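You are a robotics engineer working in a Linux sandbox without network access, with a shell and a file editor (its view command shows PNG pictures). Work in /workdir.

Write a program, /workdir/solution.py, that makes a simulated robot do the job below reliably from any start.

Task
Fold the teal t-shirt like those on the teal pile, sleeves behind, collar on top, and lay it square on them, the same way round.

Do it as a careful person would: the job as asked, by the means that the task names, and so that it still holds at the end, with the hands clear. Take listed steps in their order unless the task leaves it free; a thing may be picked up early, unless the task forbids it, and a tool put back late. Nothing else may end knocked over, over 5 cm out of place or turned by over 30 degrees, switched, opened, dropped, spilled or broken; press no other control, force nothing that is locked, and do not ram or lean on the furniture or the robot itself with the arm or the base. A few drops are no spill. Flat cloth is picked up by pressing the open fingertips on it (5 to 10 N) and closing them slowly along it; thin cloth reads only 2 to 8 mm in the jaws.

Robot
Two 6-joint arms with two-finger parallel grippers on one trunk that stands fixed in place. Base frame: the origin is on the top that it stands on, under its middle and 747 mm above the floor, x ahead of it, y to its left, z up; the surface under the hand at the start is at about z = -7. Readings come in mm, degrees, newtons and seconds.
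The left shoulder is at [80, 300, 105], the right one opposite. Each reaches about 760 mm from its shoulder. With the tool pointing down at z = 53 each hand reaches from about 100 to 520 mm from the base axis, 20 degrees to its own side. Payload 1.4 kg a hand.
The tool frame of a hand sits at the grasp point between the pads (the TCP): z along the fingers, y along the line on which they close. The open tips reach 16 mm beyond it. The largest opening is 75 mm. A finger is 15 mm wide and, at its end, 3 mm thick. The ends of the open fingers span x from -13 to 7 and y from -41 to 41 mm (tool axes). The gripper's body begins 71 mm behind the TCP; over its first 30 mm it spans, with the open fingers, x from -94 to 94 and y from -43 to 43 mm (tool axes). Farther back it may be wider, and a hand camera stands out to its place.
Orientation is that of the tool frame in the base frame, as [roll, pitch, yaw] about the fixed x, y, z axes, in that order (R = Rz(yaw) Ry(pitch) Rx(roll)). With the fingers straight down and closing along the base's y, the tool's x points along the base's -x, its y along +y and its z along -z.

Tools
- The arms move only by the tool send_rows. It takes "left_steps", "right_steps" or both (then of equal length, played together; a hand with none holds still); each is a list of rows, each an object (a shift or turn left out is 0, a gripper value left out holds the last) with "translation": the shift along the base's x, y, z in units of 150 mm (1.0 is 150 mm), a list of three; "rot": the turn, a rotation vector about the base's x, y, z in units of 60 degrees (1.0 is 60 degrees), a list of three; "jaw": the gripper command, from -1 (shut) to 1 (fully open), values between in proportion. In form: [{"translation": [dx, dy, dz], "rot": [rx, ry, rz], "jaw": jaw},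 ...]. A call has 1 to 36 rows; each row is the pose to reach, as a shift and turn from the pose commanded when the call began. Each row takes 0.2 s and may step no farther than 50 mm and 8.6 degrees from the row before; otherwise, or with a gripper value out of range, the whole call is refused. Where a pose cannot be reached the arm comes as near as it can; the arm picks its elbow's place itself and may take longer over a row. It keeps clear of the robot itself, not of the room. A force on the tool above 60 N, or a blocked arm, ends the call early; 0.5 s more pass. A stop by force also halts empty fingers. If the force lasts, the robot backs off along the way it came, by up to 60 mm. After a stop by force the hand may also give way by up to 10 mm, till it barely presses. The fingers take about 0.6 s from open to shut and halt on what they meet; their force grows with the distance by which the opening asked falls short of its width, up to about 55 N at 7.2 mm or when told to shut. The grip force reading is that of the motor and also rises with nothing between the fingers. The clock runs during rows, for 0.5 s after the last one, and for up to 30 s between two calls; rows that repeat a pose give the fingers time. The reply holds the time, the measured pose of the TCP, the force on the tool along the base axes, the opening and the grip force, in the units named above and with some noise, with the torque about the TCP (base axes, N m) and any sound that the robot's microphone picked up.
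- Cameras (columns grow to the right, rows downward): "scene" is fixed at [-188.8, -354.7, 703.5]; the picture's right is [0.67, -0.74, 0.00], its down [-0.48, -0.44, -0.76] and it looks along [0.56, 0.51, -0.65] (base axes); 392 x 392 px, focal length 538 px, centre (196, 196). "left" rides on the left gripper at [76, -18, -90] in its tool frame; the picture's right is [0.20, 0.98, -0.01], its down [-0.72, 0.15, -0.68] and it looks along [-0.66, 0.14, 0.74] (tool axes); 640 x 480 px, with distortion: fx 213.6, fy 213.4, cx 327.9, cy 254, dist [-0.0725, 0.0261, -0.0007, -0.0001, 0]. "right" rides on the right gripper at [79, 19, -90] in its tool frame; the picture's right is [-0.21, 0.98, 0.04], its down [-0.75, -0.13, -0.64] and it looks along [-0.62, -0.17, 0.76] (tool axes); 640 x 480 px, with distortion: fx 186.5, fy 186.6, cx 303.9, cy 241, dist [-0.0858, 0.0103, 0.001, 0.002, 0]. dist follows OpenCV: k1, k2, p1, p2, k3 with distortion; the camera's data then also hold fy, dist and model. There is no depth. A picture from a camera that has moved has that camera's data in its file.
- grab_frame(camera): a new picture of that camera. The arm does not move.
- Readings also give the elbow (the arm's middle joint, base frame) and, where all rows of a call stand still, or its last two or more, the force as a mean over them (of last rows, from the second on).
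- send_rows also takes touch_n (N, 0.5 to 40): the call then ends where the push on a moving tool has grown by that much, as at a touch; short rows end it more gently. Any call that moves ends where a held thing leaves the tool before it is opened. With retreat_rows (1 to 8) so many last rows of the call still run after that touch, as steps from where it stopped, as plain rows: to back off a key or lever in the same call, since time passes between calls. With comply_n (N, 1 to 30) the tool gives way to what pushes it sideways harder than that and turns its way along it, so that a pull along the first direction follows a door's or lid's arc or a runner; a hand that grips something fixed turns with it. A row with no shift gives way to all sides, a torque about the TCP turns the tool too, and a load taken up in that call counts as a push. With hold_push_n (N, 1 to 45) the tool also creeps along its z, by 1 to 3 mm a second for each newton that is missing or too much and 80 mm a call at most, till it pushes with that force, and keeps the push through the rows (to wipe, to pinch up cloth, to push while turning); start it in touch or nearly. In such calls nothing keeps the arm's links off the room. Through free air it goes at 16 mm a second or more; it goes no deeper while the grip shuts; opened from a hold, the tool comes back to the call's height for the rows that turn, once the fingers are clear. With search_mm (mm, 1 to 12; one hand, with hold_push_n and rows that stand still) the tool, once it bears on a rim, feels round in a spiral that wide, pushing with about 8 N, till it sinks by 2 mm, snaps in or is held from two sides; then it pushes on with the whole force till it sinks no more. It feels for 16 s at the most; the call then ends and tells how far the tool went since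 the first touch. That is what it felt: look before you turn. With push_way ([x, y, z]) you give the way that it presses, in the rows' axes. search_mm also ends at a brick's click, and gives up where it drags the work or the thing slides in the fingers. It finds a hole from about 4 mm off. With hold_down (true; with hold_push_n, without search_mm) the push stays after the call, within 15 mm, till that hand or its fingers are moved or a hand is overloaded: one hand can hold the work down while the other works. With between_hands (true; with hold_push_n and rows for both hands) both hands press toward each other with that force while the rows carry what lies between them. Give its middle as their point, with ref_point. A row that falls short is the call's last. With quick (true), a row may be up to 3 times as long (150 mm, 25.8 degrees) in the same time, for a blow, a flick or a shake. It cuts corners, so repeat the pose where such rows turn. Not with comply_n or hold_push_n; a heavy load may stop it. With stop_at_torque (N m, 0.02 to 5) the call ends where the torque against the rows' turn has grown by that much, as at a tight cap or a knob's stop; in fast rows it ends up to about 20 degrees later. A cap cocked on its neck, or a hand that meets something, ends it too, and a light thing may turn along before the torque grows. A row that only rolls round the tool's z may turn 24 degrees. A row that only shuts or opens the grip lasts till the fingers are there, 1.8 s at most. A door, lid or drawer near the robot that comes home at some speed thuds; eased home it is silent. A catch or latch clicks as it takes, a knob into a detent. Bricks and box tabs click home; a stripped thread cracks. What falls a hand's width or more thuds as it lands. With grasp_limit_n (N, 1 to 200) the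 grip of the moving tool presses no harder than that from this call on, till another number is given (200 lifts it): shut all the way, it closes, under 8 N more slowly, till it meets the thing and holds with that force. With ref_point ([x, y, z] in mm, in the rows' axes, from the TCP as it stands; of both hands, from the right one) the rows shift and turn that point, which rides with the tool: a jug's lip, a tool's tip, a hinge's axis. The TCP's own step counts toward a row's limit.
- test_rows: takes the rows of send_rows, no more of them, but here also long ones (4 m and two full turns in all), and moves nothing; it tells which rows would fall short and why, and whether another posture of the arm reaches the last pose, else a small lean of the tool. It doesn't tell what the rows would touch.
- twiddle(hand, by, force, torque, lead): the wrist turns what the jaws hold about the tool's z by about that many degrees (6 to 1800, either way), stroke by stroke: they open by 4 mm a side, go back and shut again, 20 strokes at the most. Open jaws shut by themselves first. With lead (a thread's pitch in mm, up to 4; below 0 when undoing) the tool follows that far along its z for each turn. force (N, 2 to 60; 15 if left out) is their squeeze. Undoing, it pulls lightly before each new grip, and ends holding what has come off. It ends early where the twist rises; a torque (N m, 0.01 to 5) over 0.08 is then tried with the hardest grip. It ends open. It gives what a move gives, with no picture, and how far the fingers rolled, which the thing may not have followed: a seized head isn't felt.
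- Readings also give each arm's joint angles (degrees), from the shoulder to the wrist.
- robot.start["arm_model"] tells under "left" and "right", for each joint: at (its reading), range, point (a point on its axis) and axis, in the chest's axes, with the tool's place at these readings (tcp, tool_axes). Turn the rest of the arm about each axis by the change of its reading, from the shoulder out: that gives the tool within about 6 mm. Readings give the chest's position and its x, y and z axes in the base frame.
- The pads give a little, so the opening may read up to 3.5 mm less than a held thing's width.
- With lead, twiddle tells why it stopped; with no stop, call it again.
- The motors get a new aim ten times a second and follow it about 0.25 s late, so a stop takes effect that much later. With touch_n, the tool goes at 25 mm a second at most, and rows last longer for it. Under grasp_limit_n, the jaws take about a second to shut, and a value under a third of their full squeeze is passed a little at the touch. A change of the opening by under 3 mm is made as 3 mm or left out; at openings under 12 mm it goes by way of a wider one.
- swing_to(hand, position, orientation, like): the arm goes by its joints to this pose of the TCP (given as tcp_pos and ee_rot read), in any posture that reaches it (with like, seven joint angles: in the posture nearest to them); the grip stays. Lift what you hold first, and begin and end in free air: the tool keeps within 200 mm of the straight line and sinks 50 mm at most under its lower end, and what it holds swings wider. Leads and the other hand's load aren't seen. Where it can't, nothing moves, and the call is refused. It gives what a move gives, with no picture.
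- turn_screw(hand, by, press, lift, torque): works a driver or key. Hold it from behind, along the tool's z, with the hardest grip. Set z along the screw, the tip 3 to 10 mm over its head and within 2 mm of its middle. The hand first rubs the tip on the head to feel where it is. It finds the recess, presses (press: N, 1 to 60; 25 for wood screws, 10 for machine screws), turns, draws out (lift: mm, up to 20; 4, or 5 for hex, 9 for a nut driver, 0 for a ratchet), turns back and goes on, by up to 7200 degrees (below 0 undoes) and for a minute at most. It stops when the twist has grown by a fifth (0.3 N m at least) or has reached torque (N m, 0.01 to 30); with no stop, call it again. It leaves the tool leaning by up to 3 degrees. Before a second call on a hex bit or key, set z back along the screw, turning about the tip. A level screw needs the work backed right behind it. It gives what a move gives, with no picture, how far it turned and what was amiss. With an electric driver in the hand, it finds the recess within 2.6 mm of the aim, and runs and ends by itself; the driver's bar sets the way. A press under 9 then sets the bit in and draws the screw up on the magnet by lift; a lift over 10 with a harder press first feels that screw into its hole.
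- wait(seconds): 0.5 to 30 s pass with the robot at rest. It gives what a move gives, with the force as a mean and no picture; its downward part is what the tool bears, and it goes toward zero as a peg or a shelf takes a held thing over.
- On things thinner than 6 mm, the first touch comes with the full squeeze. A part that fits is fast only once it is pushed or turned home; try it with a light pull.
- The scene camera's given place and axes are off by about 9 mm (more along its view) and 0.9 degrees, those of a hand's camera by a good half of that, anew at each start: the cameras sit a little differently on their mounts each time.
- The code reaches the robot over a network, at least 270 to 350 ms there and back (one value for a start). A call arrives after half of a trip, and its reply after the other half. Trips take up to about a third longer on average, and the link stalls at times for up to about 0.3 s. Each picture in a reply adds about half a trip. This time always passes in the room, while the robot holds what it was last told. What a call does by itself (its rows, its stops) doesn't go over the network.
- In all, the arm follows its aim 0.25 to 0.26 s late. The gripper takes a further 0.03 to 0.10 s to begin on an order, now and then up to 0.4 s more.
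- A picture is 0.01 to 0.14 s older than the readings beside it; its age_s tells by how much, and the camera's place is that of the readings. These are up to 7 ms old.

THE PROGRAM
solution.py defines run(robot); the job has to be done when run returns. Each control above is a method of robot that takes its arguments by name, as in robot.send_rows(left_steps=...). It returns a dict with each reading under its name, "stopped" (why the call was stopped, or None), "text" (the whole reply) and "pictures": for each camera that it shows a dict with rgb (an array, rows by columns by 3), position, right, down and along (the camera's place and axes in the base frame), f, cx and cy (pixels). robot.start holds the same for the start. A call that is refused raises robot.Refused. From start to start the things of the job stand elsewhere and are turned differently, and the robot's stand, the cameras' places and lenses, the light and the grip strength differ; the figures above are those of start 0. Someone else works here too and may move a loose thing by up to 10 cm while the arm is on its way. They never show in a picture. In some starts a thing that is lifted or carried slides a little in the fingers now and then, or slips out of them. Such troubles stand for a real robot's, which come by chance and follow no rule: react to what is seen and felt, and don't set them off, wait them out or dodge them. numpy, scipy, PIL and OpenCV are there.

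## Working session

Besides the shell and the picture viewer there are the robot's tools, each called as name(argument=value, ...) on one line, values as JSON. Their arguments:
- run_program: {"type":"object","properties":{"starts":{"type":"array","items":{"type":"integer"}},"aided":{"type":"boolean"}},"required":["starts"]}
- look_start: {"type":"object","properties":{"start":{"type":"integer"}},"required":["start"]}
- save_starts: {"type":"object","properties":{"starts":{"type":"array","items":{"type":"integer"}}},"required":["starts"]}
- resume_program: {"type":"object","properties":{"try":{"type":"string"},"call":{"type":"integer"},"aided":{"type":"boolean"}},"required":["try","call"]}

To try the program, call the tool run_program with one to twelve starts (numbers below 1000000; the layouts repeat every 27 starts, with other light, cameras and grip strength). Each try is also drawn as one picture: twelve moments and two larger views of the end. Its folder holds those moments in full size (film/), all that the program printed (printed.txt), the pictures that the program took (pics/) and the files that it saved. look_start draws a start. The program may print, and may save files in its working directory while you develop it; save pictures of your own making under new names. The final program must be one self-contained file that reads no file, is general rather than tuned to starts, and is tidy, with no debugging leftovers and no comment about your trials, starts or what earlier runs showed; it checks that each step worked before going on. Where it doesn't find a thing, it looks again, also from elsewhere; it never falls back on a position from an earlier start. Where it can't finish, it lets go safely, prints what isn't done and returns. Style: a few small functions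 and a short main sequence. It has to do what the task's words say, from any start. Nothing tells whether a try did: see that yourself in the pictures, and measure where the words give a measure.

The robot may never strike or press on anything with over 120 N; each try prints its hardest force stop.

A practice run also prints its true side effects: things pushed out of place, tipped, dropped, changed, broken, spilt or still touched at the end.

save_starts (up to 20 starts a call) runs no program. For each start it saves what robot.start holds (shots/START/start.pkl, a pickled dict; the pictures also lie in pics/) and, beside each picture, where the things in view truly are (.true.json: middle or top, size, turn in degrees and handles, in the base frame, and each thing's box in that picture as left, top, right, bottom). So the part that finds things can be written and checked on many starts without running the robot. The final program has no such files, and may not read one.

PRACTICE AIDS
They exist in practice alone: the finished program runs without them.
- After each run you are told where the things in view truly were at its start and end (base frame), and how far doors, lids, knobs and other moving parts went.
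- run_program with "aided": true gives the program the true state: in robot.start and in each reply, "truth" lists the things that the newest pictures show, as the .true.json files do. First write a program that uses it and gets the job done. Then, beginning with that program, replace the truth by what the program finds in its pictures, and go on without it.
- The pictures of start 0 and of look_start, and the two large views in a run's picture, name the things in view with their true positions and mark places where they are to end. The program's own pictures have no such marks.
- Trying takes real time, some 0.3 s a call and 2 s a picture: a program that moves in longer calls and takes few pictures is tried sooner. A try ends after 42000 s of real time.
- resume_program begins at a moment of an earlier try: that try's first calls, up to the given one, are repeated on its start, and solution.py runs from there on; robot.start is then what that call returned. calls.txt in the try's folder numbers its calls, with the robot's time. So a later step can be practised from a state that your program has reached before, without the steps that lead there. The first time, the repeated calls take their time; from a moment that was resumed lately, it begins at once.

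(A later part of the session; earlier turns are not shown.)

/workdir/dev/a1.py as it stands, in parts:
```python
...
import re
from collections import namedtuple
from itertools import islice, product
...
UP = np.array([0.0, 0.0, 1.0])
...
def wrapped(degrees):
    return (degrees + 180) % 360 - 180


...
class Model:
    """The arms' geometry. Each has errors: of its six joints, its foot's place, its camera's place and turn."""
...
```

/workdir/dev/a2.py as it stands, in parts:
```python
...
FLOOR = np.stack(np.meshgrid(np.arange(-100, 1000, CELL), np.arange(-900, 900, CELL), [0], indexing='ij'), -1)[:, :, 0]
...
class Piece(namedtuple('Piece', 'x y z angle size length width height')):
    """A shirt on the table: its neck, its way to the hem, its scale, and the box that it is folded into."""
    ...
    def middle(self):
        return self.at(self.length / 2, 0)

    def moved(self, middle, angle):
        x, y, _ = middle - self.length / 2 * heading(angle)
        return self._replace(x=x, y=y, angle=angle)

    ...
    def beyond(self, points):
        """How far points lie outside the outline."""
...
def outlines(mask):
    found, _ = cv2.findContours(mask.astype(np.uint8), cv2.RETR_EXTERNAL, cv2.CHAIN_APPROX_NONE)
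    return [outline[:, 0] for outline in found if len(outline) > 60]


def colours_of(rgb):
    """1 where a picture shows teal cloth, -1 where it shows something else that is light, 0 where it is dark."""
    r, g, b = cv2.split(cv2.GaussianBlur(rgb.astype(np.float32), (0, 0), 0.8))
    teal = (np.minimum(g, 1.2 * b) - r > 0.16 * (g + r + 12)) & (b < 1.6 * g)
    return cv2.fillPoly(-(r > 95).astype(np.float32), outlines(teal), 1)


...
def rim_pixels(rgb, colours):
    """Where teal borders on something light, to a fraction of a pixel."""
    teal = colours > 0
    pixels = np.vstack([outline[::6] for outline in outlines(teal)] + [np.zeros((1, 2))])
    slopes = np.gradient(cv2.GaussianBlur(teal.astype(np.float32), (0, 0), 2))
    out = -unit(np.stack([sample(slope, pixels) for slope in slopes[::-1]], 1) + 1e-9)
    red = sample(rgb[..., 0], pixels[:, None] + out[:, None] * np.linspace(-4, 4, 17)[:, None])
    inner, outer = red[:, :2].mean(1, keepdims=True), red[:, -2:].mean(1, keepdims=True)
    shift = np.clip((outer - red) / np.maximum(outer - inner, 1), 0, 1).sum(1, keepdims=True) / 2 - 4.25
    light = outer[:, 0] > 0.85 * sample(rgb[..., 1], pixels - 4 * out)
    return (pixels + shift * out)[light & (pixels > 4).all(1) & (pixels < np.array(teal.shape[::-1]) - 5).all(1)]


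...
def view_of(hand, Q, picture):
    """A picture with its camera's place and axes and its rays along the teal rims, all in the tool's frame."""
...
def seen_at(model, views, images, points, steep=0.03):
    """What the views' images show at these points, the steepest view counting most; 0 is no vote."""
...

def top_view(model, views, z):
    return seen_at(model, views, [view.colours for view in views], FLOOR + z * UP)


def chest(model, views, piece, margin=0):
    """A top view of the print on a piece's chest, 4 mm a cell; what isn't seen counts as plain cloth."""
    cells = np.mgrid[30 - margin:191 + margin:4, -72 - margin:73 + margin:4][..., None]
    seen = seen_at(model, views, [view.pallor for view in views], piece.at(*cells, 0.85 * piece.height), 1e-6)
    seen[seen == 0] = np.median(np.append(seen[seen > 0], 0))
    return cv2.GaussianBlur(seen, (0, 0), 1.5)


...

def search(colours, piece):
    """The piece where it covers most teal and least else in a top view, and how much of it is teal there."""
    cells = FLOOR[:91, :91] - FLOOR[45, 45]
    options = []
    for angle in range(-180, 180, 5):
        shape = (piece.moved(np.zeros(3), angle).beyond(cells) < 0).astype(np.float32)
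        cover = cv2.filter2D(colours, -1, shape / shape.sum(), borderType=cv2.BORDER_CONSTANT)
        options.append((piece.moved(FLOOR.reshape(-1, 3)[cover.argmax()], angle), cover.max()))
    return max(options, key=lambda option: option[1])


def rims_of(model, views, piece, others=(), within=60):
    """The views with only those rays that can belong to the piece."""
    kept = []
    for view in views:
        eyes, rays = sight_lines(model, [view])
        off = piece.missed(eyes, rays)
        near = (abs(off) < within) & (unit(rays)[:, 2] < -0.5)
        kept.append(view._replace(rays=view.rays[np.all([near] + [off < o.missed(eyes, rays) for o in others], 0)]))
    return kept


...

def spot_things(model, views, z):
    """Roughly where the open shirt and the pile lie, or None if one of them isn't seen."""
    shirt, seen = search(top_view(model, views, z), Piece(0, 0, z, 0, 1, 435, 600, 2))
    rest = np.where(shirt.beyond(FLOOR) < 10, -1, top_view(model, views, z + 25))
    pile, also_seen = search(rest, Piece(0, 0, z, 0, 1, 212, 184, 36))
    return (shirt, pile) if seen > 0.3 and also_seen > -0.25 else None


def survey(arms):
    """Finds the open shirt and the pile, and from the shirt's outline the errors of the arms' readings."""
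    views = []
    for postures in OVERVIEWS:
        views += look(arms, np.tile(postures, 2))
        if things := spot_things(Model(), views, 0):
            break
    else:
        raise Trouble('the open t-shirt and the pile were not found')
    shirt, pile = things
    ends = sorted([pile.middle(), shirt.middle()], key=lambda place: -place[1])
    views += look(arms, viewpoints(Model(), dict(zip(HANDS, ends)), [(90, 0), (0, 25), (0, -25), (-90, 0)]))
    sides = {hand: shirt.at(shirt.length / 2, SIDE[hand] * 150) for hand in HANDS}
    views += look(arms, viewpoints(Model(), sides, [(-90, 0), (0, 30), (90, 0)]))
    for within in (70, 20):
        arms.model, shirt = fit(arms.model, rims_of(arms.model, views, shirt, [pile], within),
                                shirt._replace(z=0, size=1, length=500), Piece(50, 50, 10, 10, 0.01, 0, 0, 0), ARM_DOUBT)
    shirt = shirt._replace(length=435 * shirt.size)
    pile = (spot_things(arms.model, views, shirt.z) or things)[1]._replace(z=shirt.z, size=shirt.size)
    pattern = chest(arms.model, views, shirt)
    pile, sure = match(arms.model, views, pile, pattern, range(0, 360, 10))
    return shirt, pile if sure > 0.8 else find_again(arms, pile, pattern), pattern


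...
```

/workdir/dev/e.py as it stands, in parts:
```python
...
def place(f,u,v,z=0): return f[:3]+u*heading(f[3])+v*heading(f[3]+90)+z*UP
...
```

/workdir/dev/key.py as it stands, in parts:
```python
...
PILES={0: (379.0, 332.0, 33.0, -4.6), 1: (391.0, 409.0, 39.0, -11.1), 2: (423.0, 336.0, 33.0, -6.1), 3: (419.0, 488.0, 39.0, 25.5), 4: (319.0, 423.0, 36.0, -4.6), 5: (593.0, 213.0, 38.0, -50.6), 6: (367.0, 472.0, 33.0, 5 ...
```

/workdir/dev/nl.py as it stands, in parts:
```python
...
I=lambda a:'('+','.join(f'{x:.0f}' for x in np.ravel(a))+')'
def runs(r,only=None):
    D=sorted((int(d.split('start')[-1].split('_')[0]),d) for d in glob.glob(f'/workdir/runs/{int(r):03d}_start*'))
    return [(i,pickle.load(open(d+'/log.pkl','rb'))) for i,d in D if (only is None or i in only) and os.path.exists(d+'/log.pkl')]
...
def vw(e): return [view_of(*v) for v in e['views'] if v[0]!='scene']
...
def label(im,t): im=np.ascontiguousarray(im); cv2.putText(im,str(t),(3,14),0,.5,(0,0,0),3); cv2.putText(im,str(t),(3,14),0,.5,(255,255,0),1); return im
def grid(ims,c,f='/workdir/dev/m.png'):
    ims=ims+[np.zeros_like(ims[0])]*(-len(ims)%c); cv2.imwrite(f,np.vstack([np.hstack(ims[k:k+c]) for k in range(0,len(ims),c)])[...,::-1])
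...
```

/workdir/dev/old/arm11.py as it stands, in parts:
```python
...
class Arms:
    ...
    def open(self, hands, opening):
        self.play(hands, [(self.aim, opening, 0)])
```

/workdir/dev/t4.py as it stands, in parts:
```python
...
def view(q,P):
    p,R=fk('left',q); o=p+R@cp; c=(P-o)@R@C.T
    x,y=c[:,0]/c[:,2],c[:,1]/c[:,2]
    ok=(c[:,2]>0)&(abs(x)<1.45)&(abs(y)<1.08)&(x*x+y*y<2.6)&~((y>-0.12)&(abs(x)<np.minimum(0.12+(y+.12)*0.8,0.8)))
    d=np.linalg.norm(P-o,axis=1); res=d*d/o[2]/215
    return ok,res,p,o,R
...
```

```bash
cd /workdir/dev && cat dbg.py key.py var.py guard.py; echo ------; cat fake.py; echo -----; cat fakemore.py; echo ----; cat t46.py; echo
```

```text
import time, pickle, sys
np.set_printoptions(precision=1,suppress=True,linewidth=200)
T0=time.time(); LOG=[]; SEEN=[]; TRUTH={}; ERR=[None]; SURE=[0]; STAGE=[0]
def I(a): return '('+','.join(f'{x:.0f}' for x in np.ravel(a))+')'
def log(*a):
    with open('log.txt','a') as f: print(*a,file=f)
def keep(tag,**k):
    LOG.append(dict(tag=tag,views=SEEN[:],truth=list(TRUTH.values()),errors=ERR[0],**k)); SEEN.clear(); TRUTH.clear(); pickle.dump(LOG,open('log.pkl','wb'))
def note(s,tag,pics=0):
    r=s.reading; m=s.model
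    log(tag,round(time.time()-T0),r['clock'],*[f"| {h[0]} {I(m.tip(h,s.aim))} err {I(m.tip(h,s.angles())-m.tip(h,s.aim))} Fz {r[h+'_contact_force'][2]} gap {r[h+'_finger_gap']}" for h in HANDS],
        '| slant',*[f"{57*(y:=m.chain(h,s.angles())[1][:,1])[2]*np.sign(y[0]):.1f}" for h in HANDS],'roll',I(s.angles()[5::6]))
    if pics:
        for c in ('left','right','scene')[:pics]: s.robot.grab_frame(camera=c)
        keep(tag)
def tell(tag,**k):
    log(tag,round(time.time()-T0),*[f'{n} {I(v)}' for n,v in k.items()]); keep(tag,**{n:tuple(np.ravel(v)) for n,v in k.items()})
class Spy:
    def __init__(s,r): s.r=r; s.start=s.last=r.start; s.Refused=r.Refused
    def grab_frame(s,camera):
        r=s.r.grab_frame(camera=camera); SEEN.append((camera,np.hstack([np.delete(s.last[h+'_joint angles'],2) for h in HANDS]),r['pictures'][camera]))
        for t in r.get('truth',[]): TRUTH[t['name'],'folded' in t['name'] and t['centre'][2]>12]=t
        return r
    def send_rows(s,**k):
        s.last=r=s.r.send_rows(**k)
        if r['stopped'] or 'reach' in r['text'] or 'sound' in r['text']: log('!!STOP',r['clock'],r['stopped'],*[l for l in r['text'].split('\n') if 'reach' in l or 'sound' in l])
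        return r
def after(name,hook,owner=None):
    f=getattr(owner,name) if owner else globals()[name]
    def g(*a,**k):
        out=f(*a,**k); hook(sys._getframe(1),out,*a); return out
    setattr(owner,name,g) if owner else globals().update({name:g})
after('survey',lambda fr,out,arms:ERR.__setitem__(0,np.array(list(arms.model.errors.values()))))
after('match',lambda fr,out,*a:SURE.__setitem__(0,100*out[1]))
after('plan',lambda fr,o,m,shirt,pile:tell('plan',shirt=shirt,pile=pile,near=o[1],half=o[0],side=o[2],sure=SURE[0]))
after('likeness',lambda fr,o,*a:fr.f_code.co_name=='approach' and tell('hover',like=100*o.max()))
def _found(fr,o,*a):
    tag,key={'fold_in_half':('half','half'),'draw_pile':('near','near'),'fold_onto_pile':('end','stack'),'push_back':('back','stack')}.get(fr.f_code.co_name,('again','piece')); tell(tag,**{key:o},sure=SURE[0])
after('find_again',_found)
after('draw_pile',lambda fr,o,*a:any(e['tag']=='near' for e in LOG) or tell('near',near=o[0],sure=0))
after('go',lambda fr,o,s,*a:fr.f_code.co_name=='pinch' and note(s,'shut',2*(fr.f_locals['newtons']>6)),Arms)
def _settled(fr,o,s,*a):
    if fr.f_code.co_name=='carry':
        k=fr.f_locals['count']; note(s,*([('up',3),('down',0)] if len(fr.f_locals['way'])==4 else [('hang',3),('over',0),('over',0),('low',0),('laid',3)])[k])
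after('settle',_settled,Arms)
after('carry',lambda fr,o,s,way,p:len(way)>4 and note(s,'loose',3))
def layout(robot):
    K={(320, -64): 0, (385, 326): 0, (379, 332): 0, (304, -23): 1, (396, 403): 1, (391, 409): 1, (339, -9): 2, (429, 329): 2, (423, 336): 2, (359, 56): 3, (427, 486): 3, (419, 488): 3, (314, -7): 4, (325, 417): 4, (319, 423): 4, (296, 12): 5, (593, 205): 5, (593, 213): 5, (316, 39): 6, (374, 467): 6, (367, 472): 6, (301, -50): 7, (405, 359): 7, (398, 363): 7, (317, 21): 8, (435, 399): 8, (429, 405): 8, (392, -12): 9, (366, 433): 9, (357, 432): 9, (323, -27): 10, (398, 432): 10, (394, 439): 10, (323, -125): 11, (425, 239): 11, (418, 244): 11, (345, -71): 12, (404, 330): 12, (397, 334): 12, (301, -10): 13, (401, 341): 13, (395, 347): 13, (357, 45): 14, (394, 459): 14, (386, 462): 14, (299, -16): 15, (400, 391): 15, (392, 394): 15, (482, -331): 16, (261, 41): 16, (253, 39): 16, (301, -37): 17, (469, 267): 17, (463, 273): 17, (360, 69): 18, (472, 353): 18, (466, 358): 18, (327, -19): 19, (372, 412): 19, (375, 420): 19, (291, 18): 20, (344, 430): 20, (338, 435): 20, (289, -34): 21, (386, 398): 21, (378, 401): 21, (317, 49): 22, (332, 425): 22, (326, 431): 22, (324, -53): 23, (459, 393): 23, (454, 400): 23, (320, -9): 24, (413, 352): 24, (406, 356): 24, (303, 36): 25, (374, 369): 25, (366, 373): 25, (284, -21): 26, (416, 434): 26, (408, 431): 26}
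    return min((np.linalg.norm(np.subtract(c,t['centre'][:2])),i) for c,i in K.items() for t in robot.start['truth'])[1]
PILES={0: (379.0, 332.0, 33.0, -4.6), 1: (391.0, 409.0, 39.0, -11.1), 2: (423.0, 336.0, 33.0, -6.1), 3: (419.0, 488.0, 39.0, 25.5), 4: (319.0, 423.0, 36.0, -4.6), 5: (593.0, 213.0, 38.0, -50.6), 6: (367.0, 472.0, 33.0, 5.3), 7: (398.0, 363.0, 40.0, 13.7), 8: (429.0, 405.0, 34.0, 2.8), 9: (357.0, 432.0, 36.0, 48.3), 10: (394.0, 439.0, 37.0, -14.3), 11: (418.0, 244.0, 39.0, 8.3), 12: (397.0, 334.0, 35.0, 12.8), 13: (395.0, 347.0, 38.0, -2.2), 14: (386.0, 462.0, 33.0, 23.0), 15: (392.0, 394.0, 34.0, 16.2), 16: (253.0, 39.0, 34.0, 55.7), 17: (463.0, 273.0, 38.0, -2.7), 18: (466.0, 358.0, 36.0, 2.4), 19: (375.0, 420.0, 38.0, -70.3), 20: (338.0, 435.0, 38.0, 4.6), 21: (378.0, 401.0, 34.0, 20.1), 22: (326.0, 431.0, 33.0, -3.1), 23: (454.0, 400.0, 34.0, -11.4), 24: (406.0, 356.0, 31.0, 9.0), 25: (366.0, 373.0, 35.0, 14.6), 26: (408.0, 431.0, 37.0, 64.5)}
VARIANTS={}
_run=run
def run(robot):
    import traceback
    try:
        if 'truth' in robot.start: k=layout(robot); V.update(VARIANTS.get(k,{})); log('variant',k,VARIANTS.get(k))
        _run(Spy(robot))
    except Exception: log('!!CRASH',traceback.format_exc()); keep('crash'); print('crash')
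------
"""kinematic dry run of solution.py (no cloth)"""
import os,time
exec(open('/workdir/dev/cal.py').read()); exec(open('/workdir/dev/key.py').read())
def tru(i):
    f=shirt_frame(i); a=np.radians(f[3]); s=np.r_[f[0]-434.5*np.cos(a),f[1]-434.5*np.sin(a),f[2]-1,f[3]]
    p=PILES[i%27]; a=np.radians(p[3]); return s,np.r_[p[0]-98*np.cos(a),p[1]-98*np.sin(a),s[2],p[3]]
class Robot:
    class Refused(Exception): pass
    def __init__(s,i):
        s.start=pickle.load(open(f'/workdir/shots/{i}/start.pkl','rb')); s.start['truth']=truth(i); s.r=dict(s.start); s.t=0; s.w=[]; s.all=[]
    def grab_frame(s,camera): s.t+=.5; return {'pictures':{camera:{}},'truth':s.start['truth']}
    def hook(s,rows):
        s.Q=rows[-1]; s.all.append(rows); B={h:g['Model']().chain(h,rows[:,:12])[2] for h in SIDE}; c=g['crowding'](B)
        if c.max()>22: k=c.max(0).argmax(); s.w.append(f"{s.t:.0f}s:{c.max():.0f}"+('arms' if k<35 else 'stand' if (k-35)%70<30 else 'root' if (k-35)%70<40 else f'floor{(k-35)//70}.{((k-35)%70-40)//5}'))
        for h,b in B.items():
            for p in s.piles():
                d=np.hypot(np.maximum(p.beyond(b[:,5:30]),0),np.maximum(b[:,5:30,2]-p.height,0))-g['RADII'][5:30]
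                if d.min()<-5: s.w.append(f'{s.t:.0f}s:PILE{d.min():.0f}{h[0]}{d.min(0).argmin()//5+1}')
    def send_rows(s,**kw):
        r=dict(s.r)
        for j,h in enumerate(SIDE):
            rows=kw.get(h+'_steps')
            assert len(rows)<=36; n=len(rows); p,R=np.zeros(3),Rot.identity()
            for row in rows:
                p2=150*np.array(row['translation']); R2=Rot.from_rotvec(60*np.array(row['rot']),degrees=True)
                assert np.linalg.norm(p2-p)<=50 and (R2*R.inv()).magnitude()<=np.radians(8.6)
                p,R=p2,R2
            r[h+'_joint angles']=np.insert(s.Q[6*j:6*j+6],2,0); r[h+'_finger_gap']=max(7,s.Q[12+j]); r[h+'_grasp_force']=55
        s.t+=n*.2+.85; r['clock']=round(s.t,1); s.r=r; return r
os.makedirs(f'/tmp/fk{sys.argv[1]}',exist_ok=True); os.chdir(f'/tmp/fk{sys.argv[1]}')
for i in map(int,sys.argv[1:]):
    open('log.txt','w'); g={}; exec(open('/workdir/solution.py').read(),g); r=Robot(i); t0=time.time(); P=g['Piece']; ts,tp=tru(i); S,PL=P(*ts,1,435,600,2),P(*tp,1,212,184,36)
    def piles():
        T={e['tag']:e for e in g['LOG']}; return [P(*T['near']['near'])] if 'near' in T and 'end' not in T else [] if 'end' in T else [PL]
    r.piles=piles
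    g.update(view_of=lambda *a:None,spot_things=lambda *a:(S,PL),rims_of=lambda *a:None,chest=lambda *a:None,match=lambda m,v,p,*a:(p,1),fit=lambda m,v,p,*a:(m,p,abs(p.angle-PL.angle)))
    exec(open('/workdir/dev/fakemore.py').read())
    f=g['as_steps']; g['as_steps']=lambda a,rows:(r.hook(rows[:len(f(a,rows)['left_steps'])]),f(a,rows))[1]
    costs=[]; pin=g['hover']
    def pinch(a,st,*k):
        Q,_=a.model.best_posture(g['milestones'](st)); C=[]
        for goals in g['milestones'](st)[2:]: Q,c=a.model.posture(goals,Q,30); C.append(c)
        costs.append(g['I'](C)); return pin(a,st,*k)
    g['hover']=pinch; g['run'](r); e=([e for e in g['LOG'] if e['tag']=='plan']+[0])[0]
    if e: N,H=P(*e['near']),P(*e['half']); print(i,'sim',round(r.t),'cpu',round(time.time()-t0),*[g['I']([*p.middle()[:2],p.angle]) for p in (PL,N,H)],e['side'][0],*costs,*r.w)
    t=open('log.txt').read()
    if 'CRASH' in t: print(i,t[t.index('CRASH'):][-170:].replace('\n','|'))
-----
g.update(likeness=lambda *a:np.ones(1))
----
exec(open('/workdir/dev/nl.py').read())
for i,L in runs(21):
    W=vw(L[0])[:6]; M=Model()
    T=top_view(M,W,0); shirt,seen=search(T,Piece(0,0,0,0,1,435,600,2)); rest=np.where(shirt.beyond(FLOOR)<10,-1,top_view(M,W,25)); pile,s2=search(rest,Piece(0,0,0,0,1,212,184,36))
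    _,s3=search(np.where(pile.beyond(FLOOR)<40,-1,rest),pile); o=[]
    p=entry(L,'plan')
    if p:
        M=Model(p['errors']); pt=chest(M,vw(p),Piece(*p['shirt']))
        o=[I([100*likeness(M,vw(entry(L,'hover',k)),P.moved(P.middle()+d*heading(P.angle+h),P.angle),pt).max() for d,h in((0,0),(20,90),(20,180))]) for k,P in enumerate([Piece(*p['shirt']),Piece(*entry(L,'half')['half'])])]
        for tag,key in(('plan','pile'),('half','half'),('end','stack')):
            e=entry(L,tag); R,sc=match(M,vw(e),Piece(*e[key]),pt,[0]); o.append(I([*R.offset(Piece(*e[key])),100*sc]))
    print(i,round(seen,2),round(s2,2),round(s3,2),I(pile.middle()[:2]-PILES[i%27][:2]),*o)
```

```bash
cd /workdir/dev && cat nl.py && ls ../runs | tail -30 && cat v3.py t44.py t38.py
```

```text
"""tools for the new log format"""
import sys,glob,pickle,os
exec(open('/workdir/dev/a1.py').read()+open('/workdir/dev/a2.py').read()+open('/workdir/dev/a3.py').read()+open('/workdir/dev/key.py').read())
np.set_printoptions(precision=1,suppress=True,linewidth=200)
I=lambda a:'('+','.join(f'{x:.0f}' for x in np.ravel(a))+')'
def runs(r,only=None):
    D=sorted((int(d.split('start')[-1].split('_')[0]),d) for d in glob.glob(f'/workdir/runs/{int(r):03d}_start*'))
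    return [(i,pickle.load(open(d+'/log.pkl','rb'))) for i,d in D if (only is None or i in only) and os.path.exists(d+'/log.pkl')]
def entry(L,tag,k=0): return ([e for e in L if e['tag']==tag]+[None]*9)[k]
def vw(e): return [view_of(*v) for v in e['views'] if v[0]!='scene']
def ortho(model,view,piece,up,u=(-60,280),v=(-150,150),s=1.0):
    U,Vv=np.meshgrid(np.arange(u[1],u[0],-s),np.arange(v[1],v[0],-s),indexing='ij')
    P=piece.at(U[...,None],Vv[...,None],up); (place,),(turn,)=cameras(model,[view])
    p=(P-place).reshape(-1,3)@turn@view.axes; px=cv2.projectPoints(p,np.zeros(3),np.zeros(3),*lens(view.picture))[0].reshape(*U.shape,2).astype(np.float32)
    px[(unit(p)[:,2]<.35).reshape(U.shape)]=-9
    return cv2.remap(view.picture['rgb'],px[...,0],px[...,1],cv2.INTER_LINEAR)
def mark(im,piece,pts,col,u=(-60,280),v=(-150,150),s=1.0,line=True):
    a,b=piece.own(np.array(pts,float)); q=np.c_[(v[1]-b)/s,(u[1]-a)/s].round().astype(np.int32)
    if line: cv2.polylines(im,[q],True,col,1)
    else: [cv2.circle(im,tuple(map(int,x)),3,col,-1) for x in q]
    return im
def label(im,t): im=np.ascontiguousarray(im); cv2.putText(im,str(t),(3,14),0,.5,(0,0,0),3); cv2.putText(im,str(t),(3,14),0,.5,(255,255,0),1); return im
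def grid(ims,c,f='/workdir/dev/m.png'):
    ims=ims+[np.zeros_like(ims[0])]*(-len(ims)%c); cv2.imwrite(f,np.vstack([np.hstack(ims[k:k+c]) for k in range(0,len(ims),c)])[...,::-1])
def tpiles(e): return sorted([t for t in e['truth'] if 'folded' in t['name']],key=lambda t:-t['centre'][2])
def tshirt(e): return ([t for t in e['truth'] if t['name']=='teal t-shirt']+[None])[0]
def heights(M,W,P,box=dict(u=(-60,280),v=(-150,150),s=2.0),Z=np.arange(0,100,2.5)):
    C=[];O=[]; G=lambda a,s:cv2.GaussianBlur(a,(0,0),s)
    for z in Z:
        ims=np.array([ortho(M,v,P,z,**box) for v in W]).astype(np.float32); g=np.log(ims[...,1]+ims[...,2]+20); ok=(ims[...,1]>1.25*ims[...,0]+5)|(ims[...,0]>95)
        ok=np.array([G(o.astype(np.float32),2)>.9 for o in ok]); d=np.array([G(x,.6)-G(x,3) for x in g]); d=np.array([x/np.sqrt(G(x*x,3)+1e-5) for x in d])*ok
        n=ok.sum(0); C.append(G(((d.sum(0)**2-(d*d).sum(0))/np.maximum(n*(n-1),2)).astype(np.float32),3.5)); O.append((ims*ok[...,None]).sum(0)/np.maximum(n,1)[...,None])
    C=np.array(C); S=np.zeros_like(C); k=np.arange(len(Z)); pen=np.minimum(.25*abs(k[:,None]-k),3).astype(np.float32)
    for ax in (1,2):
        for sg in (1,-1):
            A=np.moveaxis(C,ax,0)[::sg]; T=np.moveaxis(S,ax,0)[::sg]; acc=np.zeros_like(A[0])
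            for j in range(len(A)): acc=A[j]+(acc[None]-pen[:,:,None]).max(1); acc-=acc.max(0); T[j]+=acc
    K=S.argmax(0); return Z[K],np.take_along_axis(np.array(O),K[None,...,None],0)[0].astype(np.uint8)
def hcol(h): return cv2.applyColorMap(np.clip((h-30)/60*255,0,255).astype(np.uint8),cv2.COLORMAP_JET)[...,::-1]
019_start23
019_start26
019_start3
019_start4
019_start5
019_start9
020_start0
020_start1
020_start11
020_start12
020_start13
020_start19
020_start23
020_start26
020_start3
020_start4
020_start7
020_start8
021_start540
021_start542
021_start544
021_start545
021_start546
021_start550
021_start551
021_start552
021_start556
021_start558
021_start559
021_start565
"""v3.py RUN tag key up cols [starts]: best ortho view of a fitted piece per start"""
exec(open('/workdir/dev/nl.py').read())
R,tag,key,up,cols=sys.argv[1:6]; only=[int(x) for x in sys.argv[6:]] or None; ims=[]
for i,L in runs(R,only):
  for e in [e for e in L if e['tag']==tag]:
    M=Model(e['errors']); P=Piece(*e[key]); W=vw(e); box=dict(u=(-70,290),v=(-290,290),s=1.5) if key=='half' else dict(u=(-60,280),v=(-150,150),s=1.0) if key!='shirt' else dict(u=(-70,500),v=(-300,300),s=2)
    O=[ortho(M,v,P,float(up),**box) for v in W]; pl,_=cameras(M,W)
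    sc=[(colours_of(o)!=0).mean()+.5*unit(p-P.middle())[2] for o,p in zip(O,pl)]; im=O[int(np.argmax(sc))]
    mark(im,P,P.outline(),(255,0,0),**box); t=tshirt(e)
    if t: mark(im,P,t['own_corners'][:2],(255,0,255),**box,line=False); mark(im,P,[t['neck']]+t['own_corners'][2:],(255,255,0),**box,line=False)
    if key!='half' and tpiles(e): mark(im,P,tpiles(e)[0]['corners'],(0,0,255),**box)
    ims.append(label(im,i))
grid(ims,int(cols))
"""final geometry in the pile's frame: u, and v (+ = near side)"""
exec(open('/workdir/dev/nl.py').read())
for i,L in runs(sys.argv[1],[int(x) for x in sys.argv[2:]] or None):
    n=entry(L,'near'); e=entry(L,'end')
    if not e or not tshirt(e): continue
    N=Piece(*n['near']); s=entry(L,'plan')['side'][0]; f=lambda p:np.c_[N.own(np.array(p,float).reshape(-1,3))]*[1,s]; t=tshirt(e); K=Piece(*e['stack'])
    box=lambda c:I(np.r_[c.min(0),c.max(0)][[0,2,1,3]])
    print(i,f"s{s:+.0f} sure {e['sure'][0]:.0f} print",I(f(K.middle())),f"{s*(K.angle-N.angle):.0f}deg neck",I(f(t['neck'])),'ctr',I(f(t['centre'])),'box',box(f(t['corners'])),f"top {t['top_z']-N.z:.0f}",'| pile ctr',*[I(f(tpiles(x)[0]['centre'])) for x in (n,e) if tpiles(x)],'box',box(f([p['corners'] for p in tpiles(e) or tpiles(n)])),'hems',*[I(x) for x in f(t['own_corners'])])
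exec(open('/workdir/dev/nl.py').read())
for R in sys.argv[1:]:
  for i,L in runs(R):
    p=entry(L,'plan'); n=entry(L,'near')
    if not n: continue
    side=p['side'][0]; N=Piece(*n['near']); H=Piece(*entry(L,'half')['half'])
    txt=[l for l in open(glob.glob(f'/workdir/runs/{int(R):03d}_start{i}')[0]+'/log.txt') if l[:4] in('shut','hang')][1:]
    g=[[l.split()[11],l.split()[20]][::-int(side)] for l in txt]
    s=f"{R} {i} s{side:+.0f} collar {'>'.join(x[0] for x in g)} fold {'>'.join(x[1] for x in g)}".ljust(62)
    t=tshirt(entry(L,'half'))
    if t: c=np.array(t['own_corners'][:2]); s+=' hem u '+I(H.own(c)[0])+' v '+I(H.own(c)[1])
    for tag in ('hang','loose'):
        e=entry(L,tag); t=e and tshirt(e)
        if t:
            c=np.array(t['own_corners'][:2]); u,v=N.own(c); s+=f' | {tag} '+' '.join(I(x) for x in np.c_[u,v*side,c[:,2]-N.z][::int(side)])
    print(s)
```

```bash
cd /workdir/dev && export OMP_NUM_THREADS=1 && sed -i 's/^from collections import namedtuple$/from collections import namedtuple\nfrom contextlib import suppress/' a1.py && cat > t47.py <<'E'
exec(open('/workdir/dev/nl.py').read())
ims=[]
for i,L in runs(21,[544,545,558,556]):
    W=vw(L[0])[:6]; M=Model()
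    T=top_view(M,W,0); shirt,seen=search(T,Piece(0,0,0,0,1,435,600,2)); T2=top_view(M,W,25); rest=np.where(shirt.beyond(FLOOR)<10,-1,T2)
    for a in (T2,rest): ims.append(label(cv2.resize(np.repeat((127*(a[::-1,::-1]+1)).astype(np.uint8)[...,None],3,2),None,fx=2,fy=2),i))
grid(ims,2)
E
python3 t47.py
```

```text
(no output)
```

View /workdir/dev/m.png

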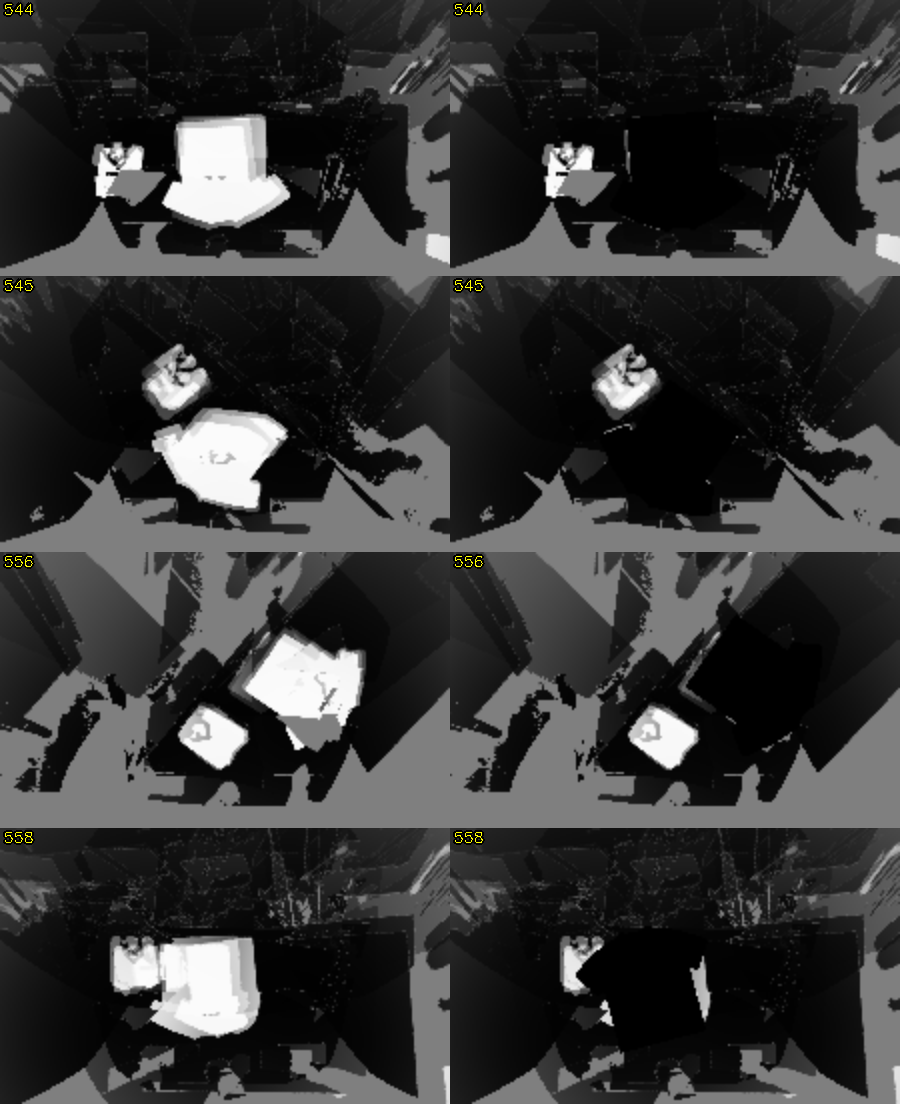

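```bash
cd /workdir/dev && export OMP_NUM_THREADS=1 && cat > t47.py <<'E'
exec(open('/workdir/dev/nl.py').read())
ims=[]
for i,L in runs(21,[544,558]):
    W=vw(L[0])[:6]
    for v in W:
        im=v.picture['rgb'].copy(); 
        cv2.polylines(im,outlines(v.colours>0),True,(255,0,0),2)
        ims.append(label(cv2.resize(im,None,fx=.62,fy=.62,interpolation=cv2.INTER_AREA),f'{i} {v.hand}'))
grid(ims,4)
E
python3 t47.py
```

```text
(no output)
```

View /workdir/dev/m.png

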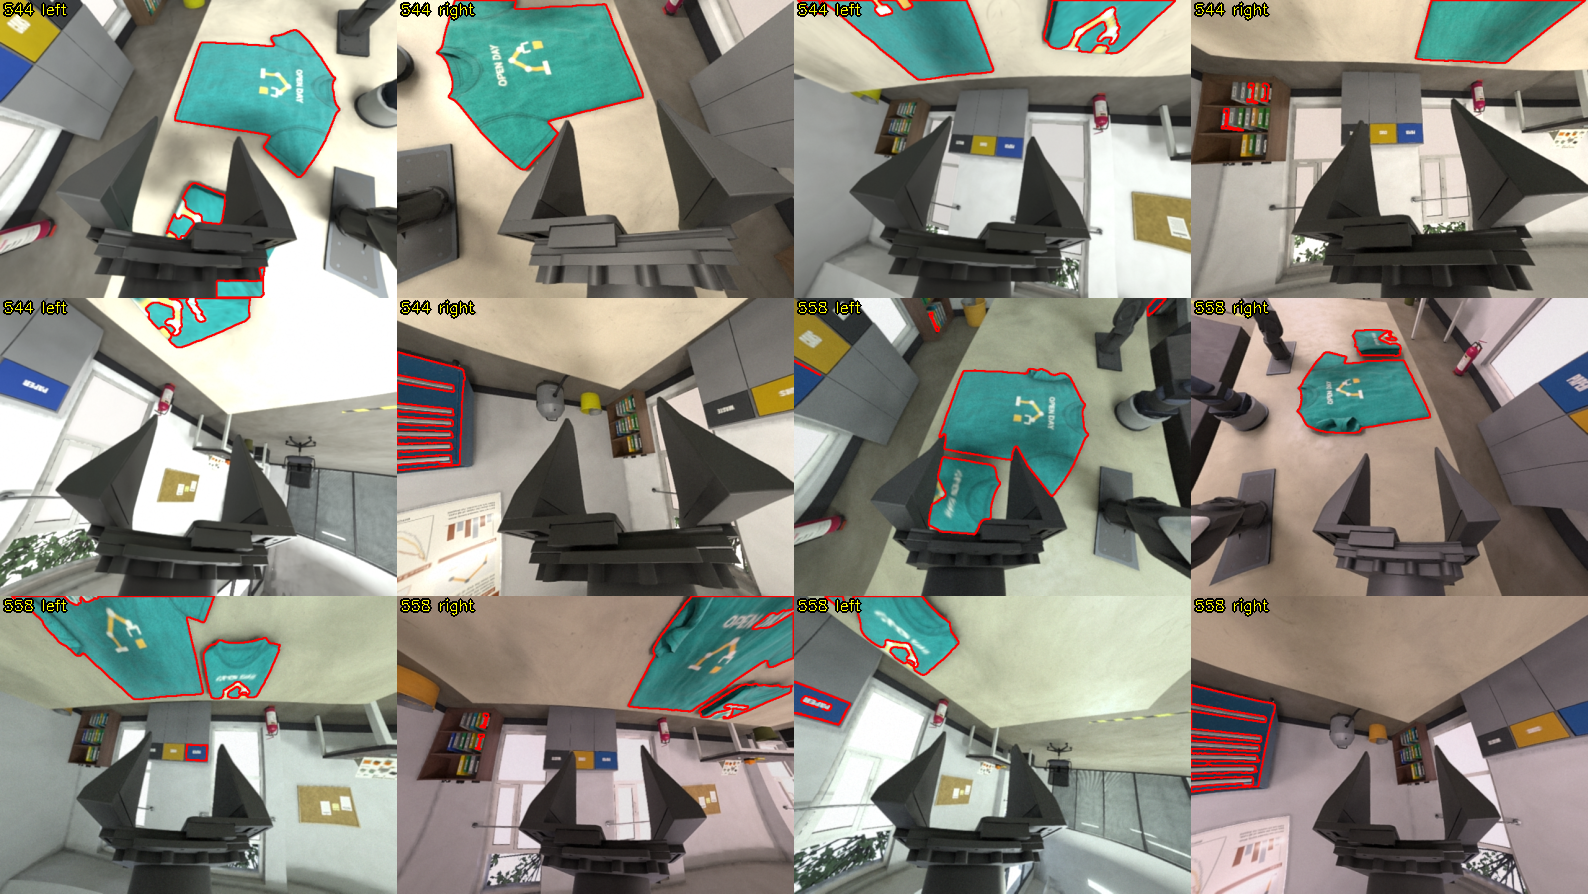

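```bash
cd /workdir/dev && export OMP_NUM_THREADS=1 && python3 - <<'E'
s=open('a2.py').read()
s=s.replace('''    """1 where a picture shows teal cloth, -1 where it shows something else that is light, 0 where it is dark."""''','''    """1 where a picture shows teal cloth, 0.01 where it shows something else that is light, 0 where it is dark."""''')
s=s.replace("cv2.fillPoly(-(r > 95).astype(np.float32), outlines(teal), 1)","cv2.fillPoly(0.01 * (r > 95).astype(np.float32), outlines(teal), 1)")
s=s.replace("teal = colours > 0\n","teal = colours > 0.5\n")
a=s.index("def search("); b=s.index("def rims_of(")
s=s[:a]+'''def search(teal, piece, angles):
    """How much of the piece is teal where it covers most of it in a top view, and the piece at that place."""
    cells = FLOOR[:91, :91] - FLOOR[45, 45]
    options = []
    for angle in angles:
        shape = (piece.moved(np.zeros(3), angle).beyond(cells) < 0).astype(np.float32)
        cover = cv2.filter2D(teal, -1, shape / shape.sum(), borderType=cv2.BORDER_CONSTANT)
        options.append((cover.max(), piece.moved(FLOOR.reshape(-1, 3)[cover.argmax()], wrapped(angle))))
    return max(options)


'''+s[b:]
a=s.index("def spot_things("); b=s.index("def survey(")
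s=s[:a]+'''def spot_things(model, views, z):
    """Roughly where the open shirt and the pile lie, or None if one of them isn't seen."""
    low, high = (seen_at(model, views, [view.colours for view in views], FLOOR + (z + up) * UP) for up in (0, 25))
    options = []
    for angles in np.arange(-45, 315, 5).reshape(4, -1):
        seen, shirt = search(low, Piece(0, 0, z, 0, 1, 435, 600, 2), angles)
        also_seen, pile = search(high * (shirt.beyond(FLOOR) > 10), Piece(0, 0, z, 0, 1, 212, 184, 36), range(-90, 90, 5))
        options.append((4 * seen + also_seen, seen > 0.6 and also_seen > 0.35, shirt, pile))
        DBG.append((round(100*(4*seen+also_seen)),round(100*seen),round(100*also_seen)))
    _, sure, *things = max(options)
    return things if sure else None


'''+s[b:]
a=s.index("def top_view("); b=s.index("def chest(")
s=s[:a]+s[b:]
open('a2.py','w').write(s)
E
cat > t46.py <<'E'
exec(open('/workdir/dev/nl.py').read())
for R in sys.argv[1:]:
  for i,L in runs(R):
    DBG=[]; W=[view_of(*v) for v in [v for v in L[0]['views'] if v[0]!='scene'][:6]]; t=spot_things(Model(),W,0); DBG.sort()
    print(R,i,DBG[-1],DBG[-2],t and I(t[1].middle()[:2]-PILES[i%27][:2]),t and t[0].angle,flush=True)
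E
(python3 t46.py 21 19 >/tmp/a & python3 t46.py 20 18 > /tmp/b; wait; cat /tmp/a /tmp/b)
```

```text
21 540 (450, 93, 79) (412, 83, 79) (9,0) 0
21 542 (447, 91, 85) (415, 83, 84) (13,4) -5
21 544 (421, 94, 47) (388, 85, 47) (5,-3) 5
21 545 (401, 84, 66) (388, 81, 66) (-13,-17) -35
21 546 (436, 89, 79) (403, 81, 79) (5,-4) 15
21 550 (439, 91, 75) (412, 84, 75) (-6,-3) 10
21 551 (446, 91, 83) (423, 85, 83) (2,-16) 0
21 552 (425, 86, 80) (403, 81, 80) (15,6) 5
21 556 (397, 77, 88) (387, 75, 88) (7,5) 55
21 558 (409, 84, 72) (386, 87, 37) (-14,-2) 5
21 559 (442, 93, 68) (404, 84, 68) (5,0) 0
21 565 (416, 86, 71) (396, 81, 70) (14,-33) 5
19 0 (449, 93, 77) (415, 84, 77) (17,0) 0
19 1 (449, 91, 84) (425, 85, 84) (21,11) 0
19 3 (435, 89, 78) (404, 81, 78) (-7,-12) 15
19 4 (440, 93, 69) (408, 85, 69) (-3,-3) 5
19 5 (404, 82, 76) (398, 80, 76) (-21,-17) -40
19 9 (451, 92, 84) (415, 83, 84) (15,20) 5
19 11 (444, 91, 80) (415, 84, 80) (2,-16) 5
19 12 (395, 82, 65) (378, 78, 65) (7,-26) 5
19 13 (404, 85, 65) (389, 81, 64) (17,1) 5
19 19 (444, 92, 75) (408, 83, 75) (13,0) 0
19 23 (420, 88, 69) (389, 80, 69) (6,-4) -5
19 26 (457, 94, 81) (420, 85, 81) (4,-3) 0
20 0 (450, 93, 77) (415, 85, 77) (17,0) 0
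20 1 (449, 91, 84) (425, 85, 84) (21,11) 0
20 3 (434, 89, 78) (404, 81, 78) (-7,-12) 15
20 4 (440, 93, 69) (408, 85, 69) (-3,-3) 5
20 7 (452, 92, 84) (417, 83, 84) (6,1) -5
20 8 (444, 91, 81) (412, 83, 81) (-1,-1) 15
20 11 (444, 91, 80) (414, 84, 80) (2,-16) 5
20 12 (395, 83, 65) (378, 78, 65) (7,-26) 5
20 13 (404, 85, 65) (389, 81, 64) (17,1) 5
20 19 (445, 92, 75) (408, 83, 75) (13,0) 0
20 23 (420, 88, 69) (389, 80, 69) (14,-4) -5
20 26 (457, 94, 81) (420, 85, 81) (4,-3) 0
18 0 (449, 93, 77) (415, 84, 77) (17,0) 0
18 1 (449, 91, 84) (425, 85, 84) (21,11) 0
18 3 (435, 89, 78) (404, 81, 78) (-7,-12) 15
18 4 (440, 93, 69) (407, 85, 69) (-3,-3) 5
18 5 (404, 82, 76) (398, 81, 76) (-21,-17) -40
18 9 (451, 92, 84) (415, 83, 84) (15,20) 5
18 11 (444, 91, 80) (414, 84, 80) (2,-16) 5
18 12 (395, 82, 65) (378, 78, 65) (7,-26) 5
18 16 (432, 86, 87) (410, 81, 87) (15,5) 55
18 19 (444, 92, 75) (408, 83, 75) (13,0) 0
18 23 (420, 88, 69) (389, 80, 69) (14,-4) -5
18 26 (456, 94, 80) (419, 85, 80) (4,-3) 0
```

```bash
cd /workdir/dev && export OMP_NUM_THREADS=1 && cat > t46.py <<'E'
exec(open('/workdir/dev/nl.py').read())
for R in sys.argv[1:]:
  for i,L in runs(R):
    if R!='21' and i not in (5,16,12,13,3): continue
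    W=[view_of(*v) for v in [v for v in L[0]['views'] if v[0]!='scene'][:6]]; M=Model(); o=[]
    A=np.arange(-180,180,10)
    def prof(W):
        low=seen_at(M,W,[v.colours for v in W],FLOOR); return np.array([search(low,Piece(0,0,0,0,1,435,600,2),[a])[0] for a in A])
    for s in (prof(W),(prof(W[::2])+prof(W[1::2]))/2):
        k=s.argmax(); far=abs(wrapped(A-A[k]))>35; j=np.where(far,s,0).argmax(); m=np.where(far&(abs(A)<=90),s,0).argmax()
        o.append(f'{A[k]}:{100*s[k]:.0f} {A[j]}:{100*s[j]:.0f} {A[m]}:{100*s[m]:.0f} |')
    print(R,i,*o,flush=True)
E
(python3 t46.py 21 >/tmp/a & python3 t46.py 18 19 > /tmp/b; wait; cat /tmp/a /tmp/b)
```

```text
21 540 0:93 150:83 -90:80 | 0:91 140:82 -90:79 |
21 542 -10:90 -170:83 90:82 | 0:87 -170:82 -40:80 |
21 544 0:92 -150:85 -80:82 | 0:89 -140:82 -80:80 |
21 545 -40:83 -170:80 60:79 | -40:82 -180:79 60:77 |
21 546 20:88 -130:81 -70:79 | 20:83 -130:77 -70:75 |
21 550 10:91 150:84 -80:81 | 10:89 150:81 -80:79 |
21 551 0:91 160:85 -90:80 | 0:89 160:83 90:80 |
21 552 0:86 170:81 90:79 | 10:81 170:76 -30:73 |
21 556 60:77 -100:75 -90:75 | -80:57 60:57 60:57 |
21 558 -170:87 0:84 0:84 | -170:82 90:79 90:79 |
21 559 0:93 150:84 90:81 | 0:90 -150:80 -90:77 |
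21 565 10:86 120:82 -30:80 | 10:81 -160:77 -30:75 |
18 3 10:88 -140:81 -70:79 | 10:85 -140:78 -80:75 |
18 5 -40:82 -180:80 70:77 | -40:80 -180:78 70:75 |
18 12 0:82 170:78 90:76 | 10:75 170:74 -30:71 |
18 16 60:86 -80:81 -80:81 | 60:76 -90:72 -90:72 |
19 3 10:88 -140:81 -70:79 | 10:85 -140:78 -80:75 |
19 5 -40:82 -180:80 70:77 | -40:80 -180:78 70:75 |
19 12 0:82 170:78 90:76 | 10:75 170:74 -30:71 |
19 13 0:84 -160:81 -80:78 | 10:79 -160:77 -30:72 |
```

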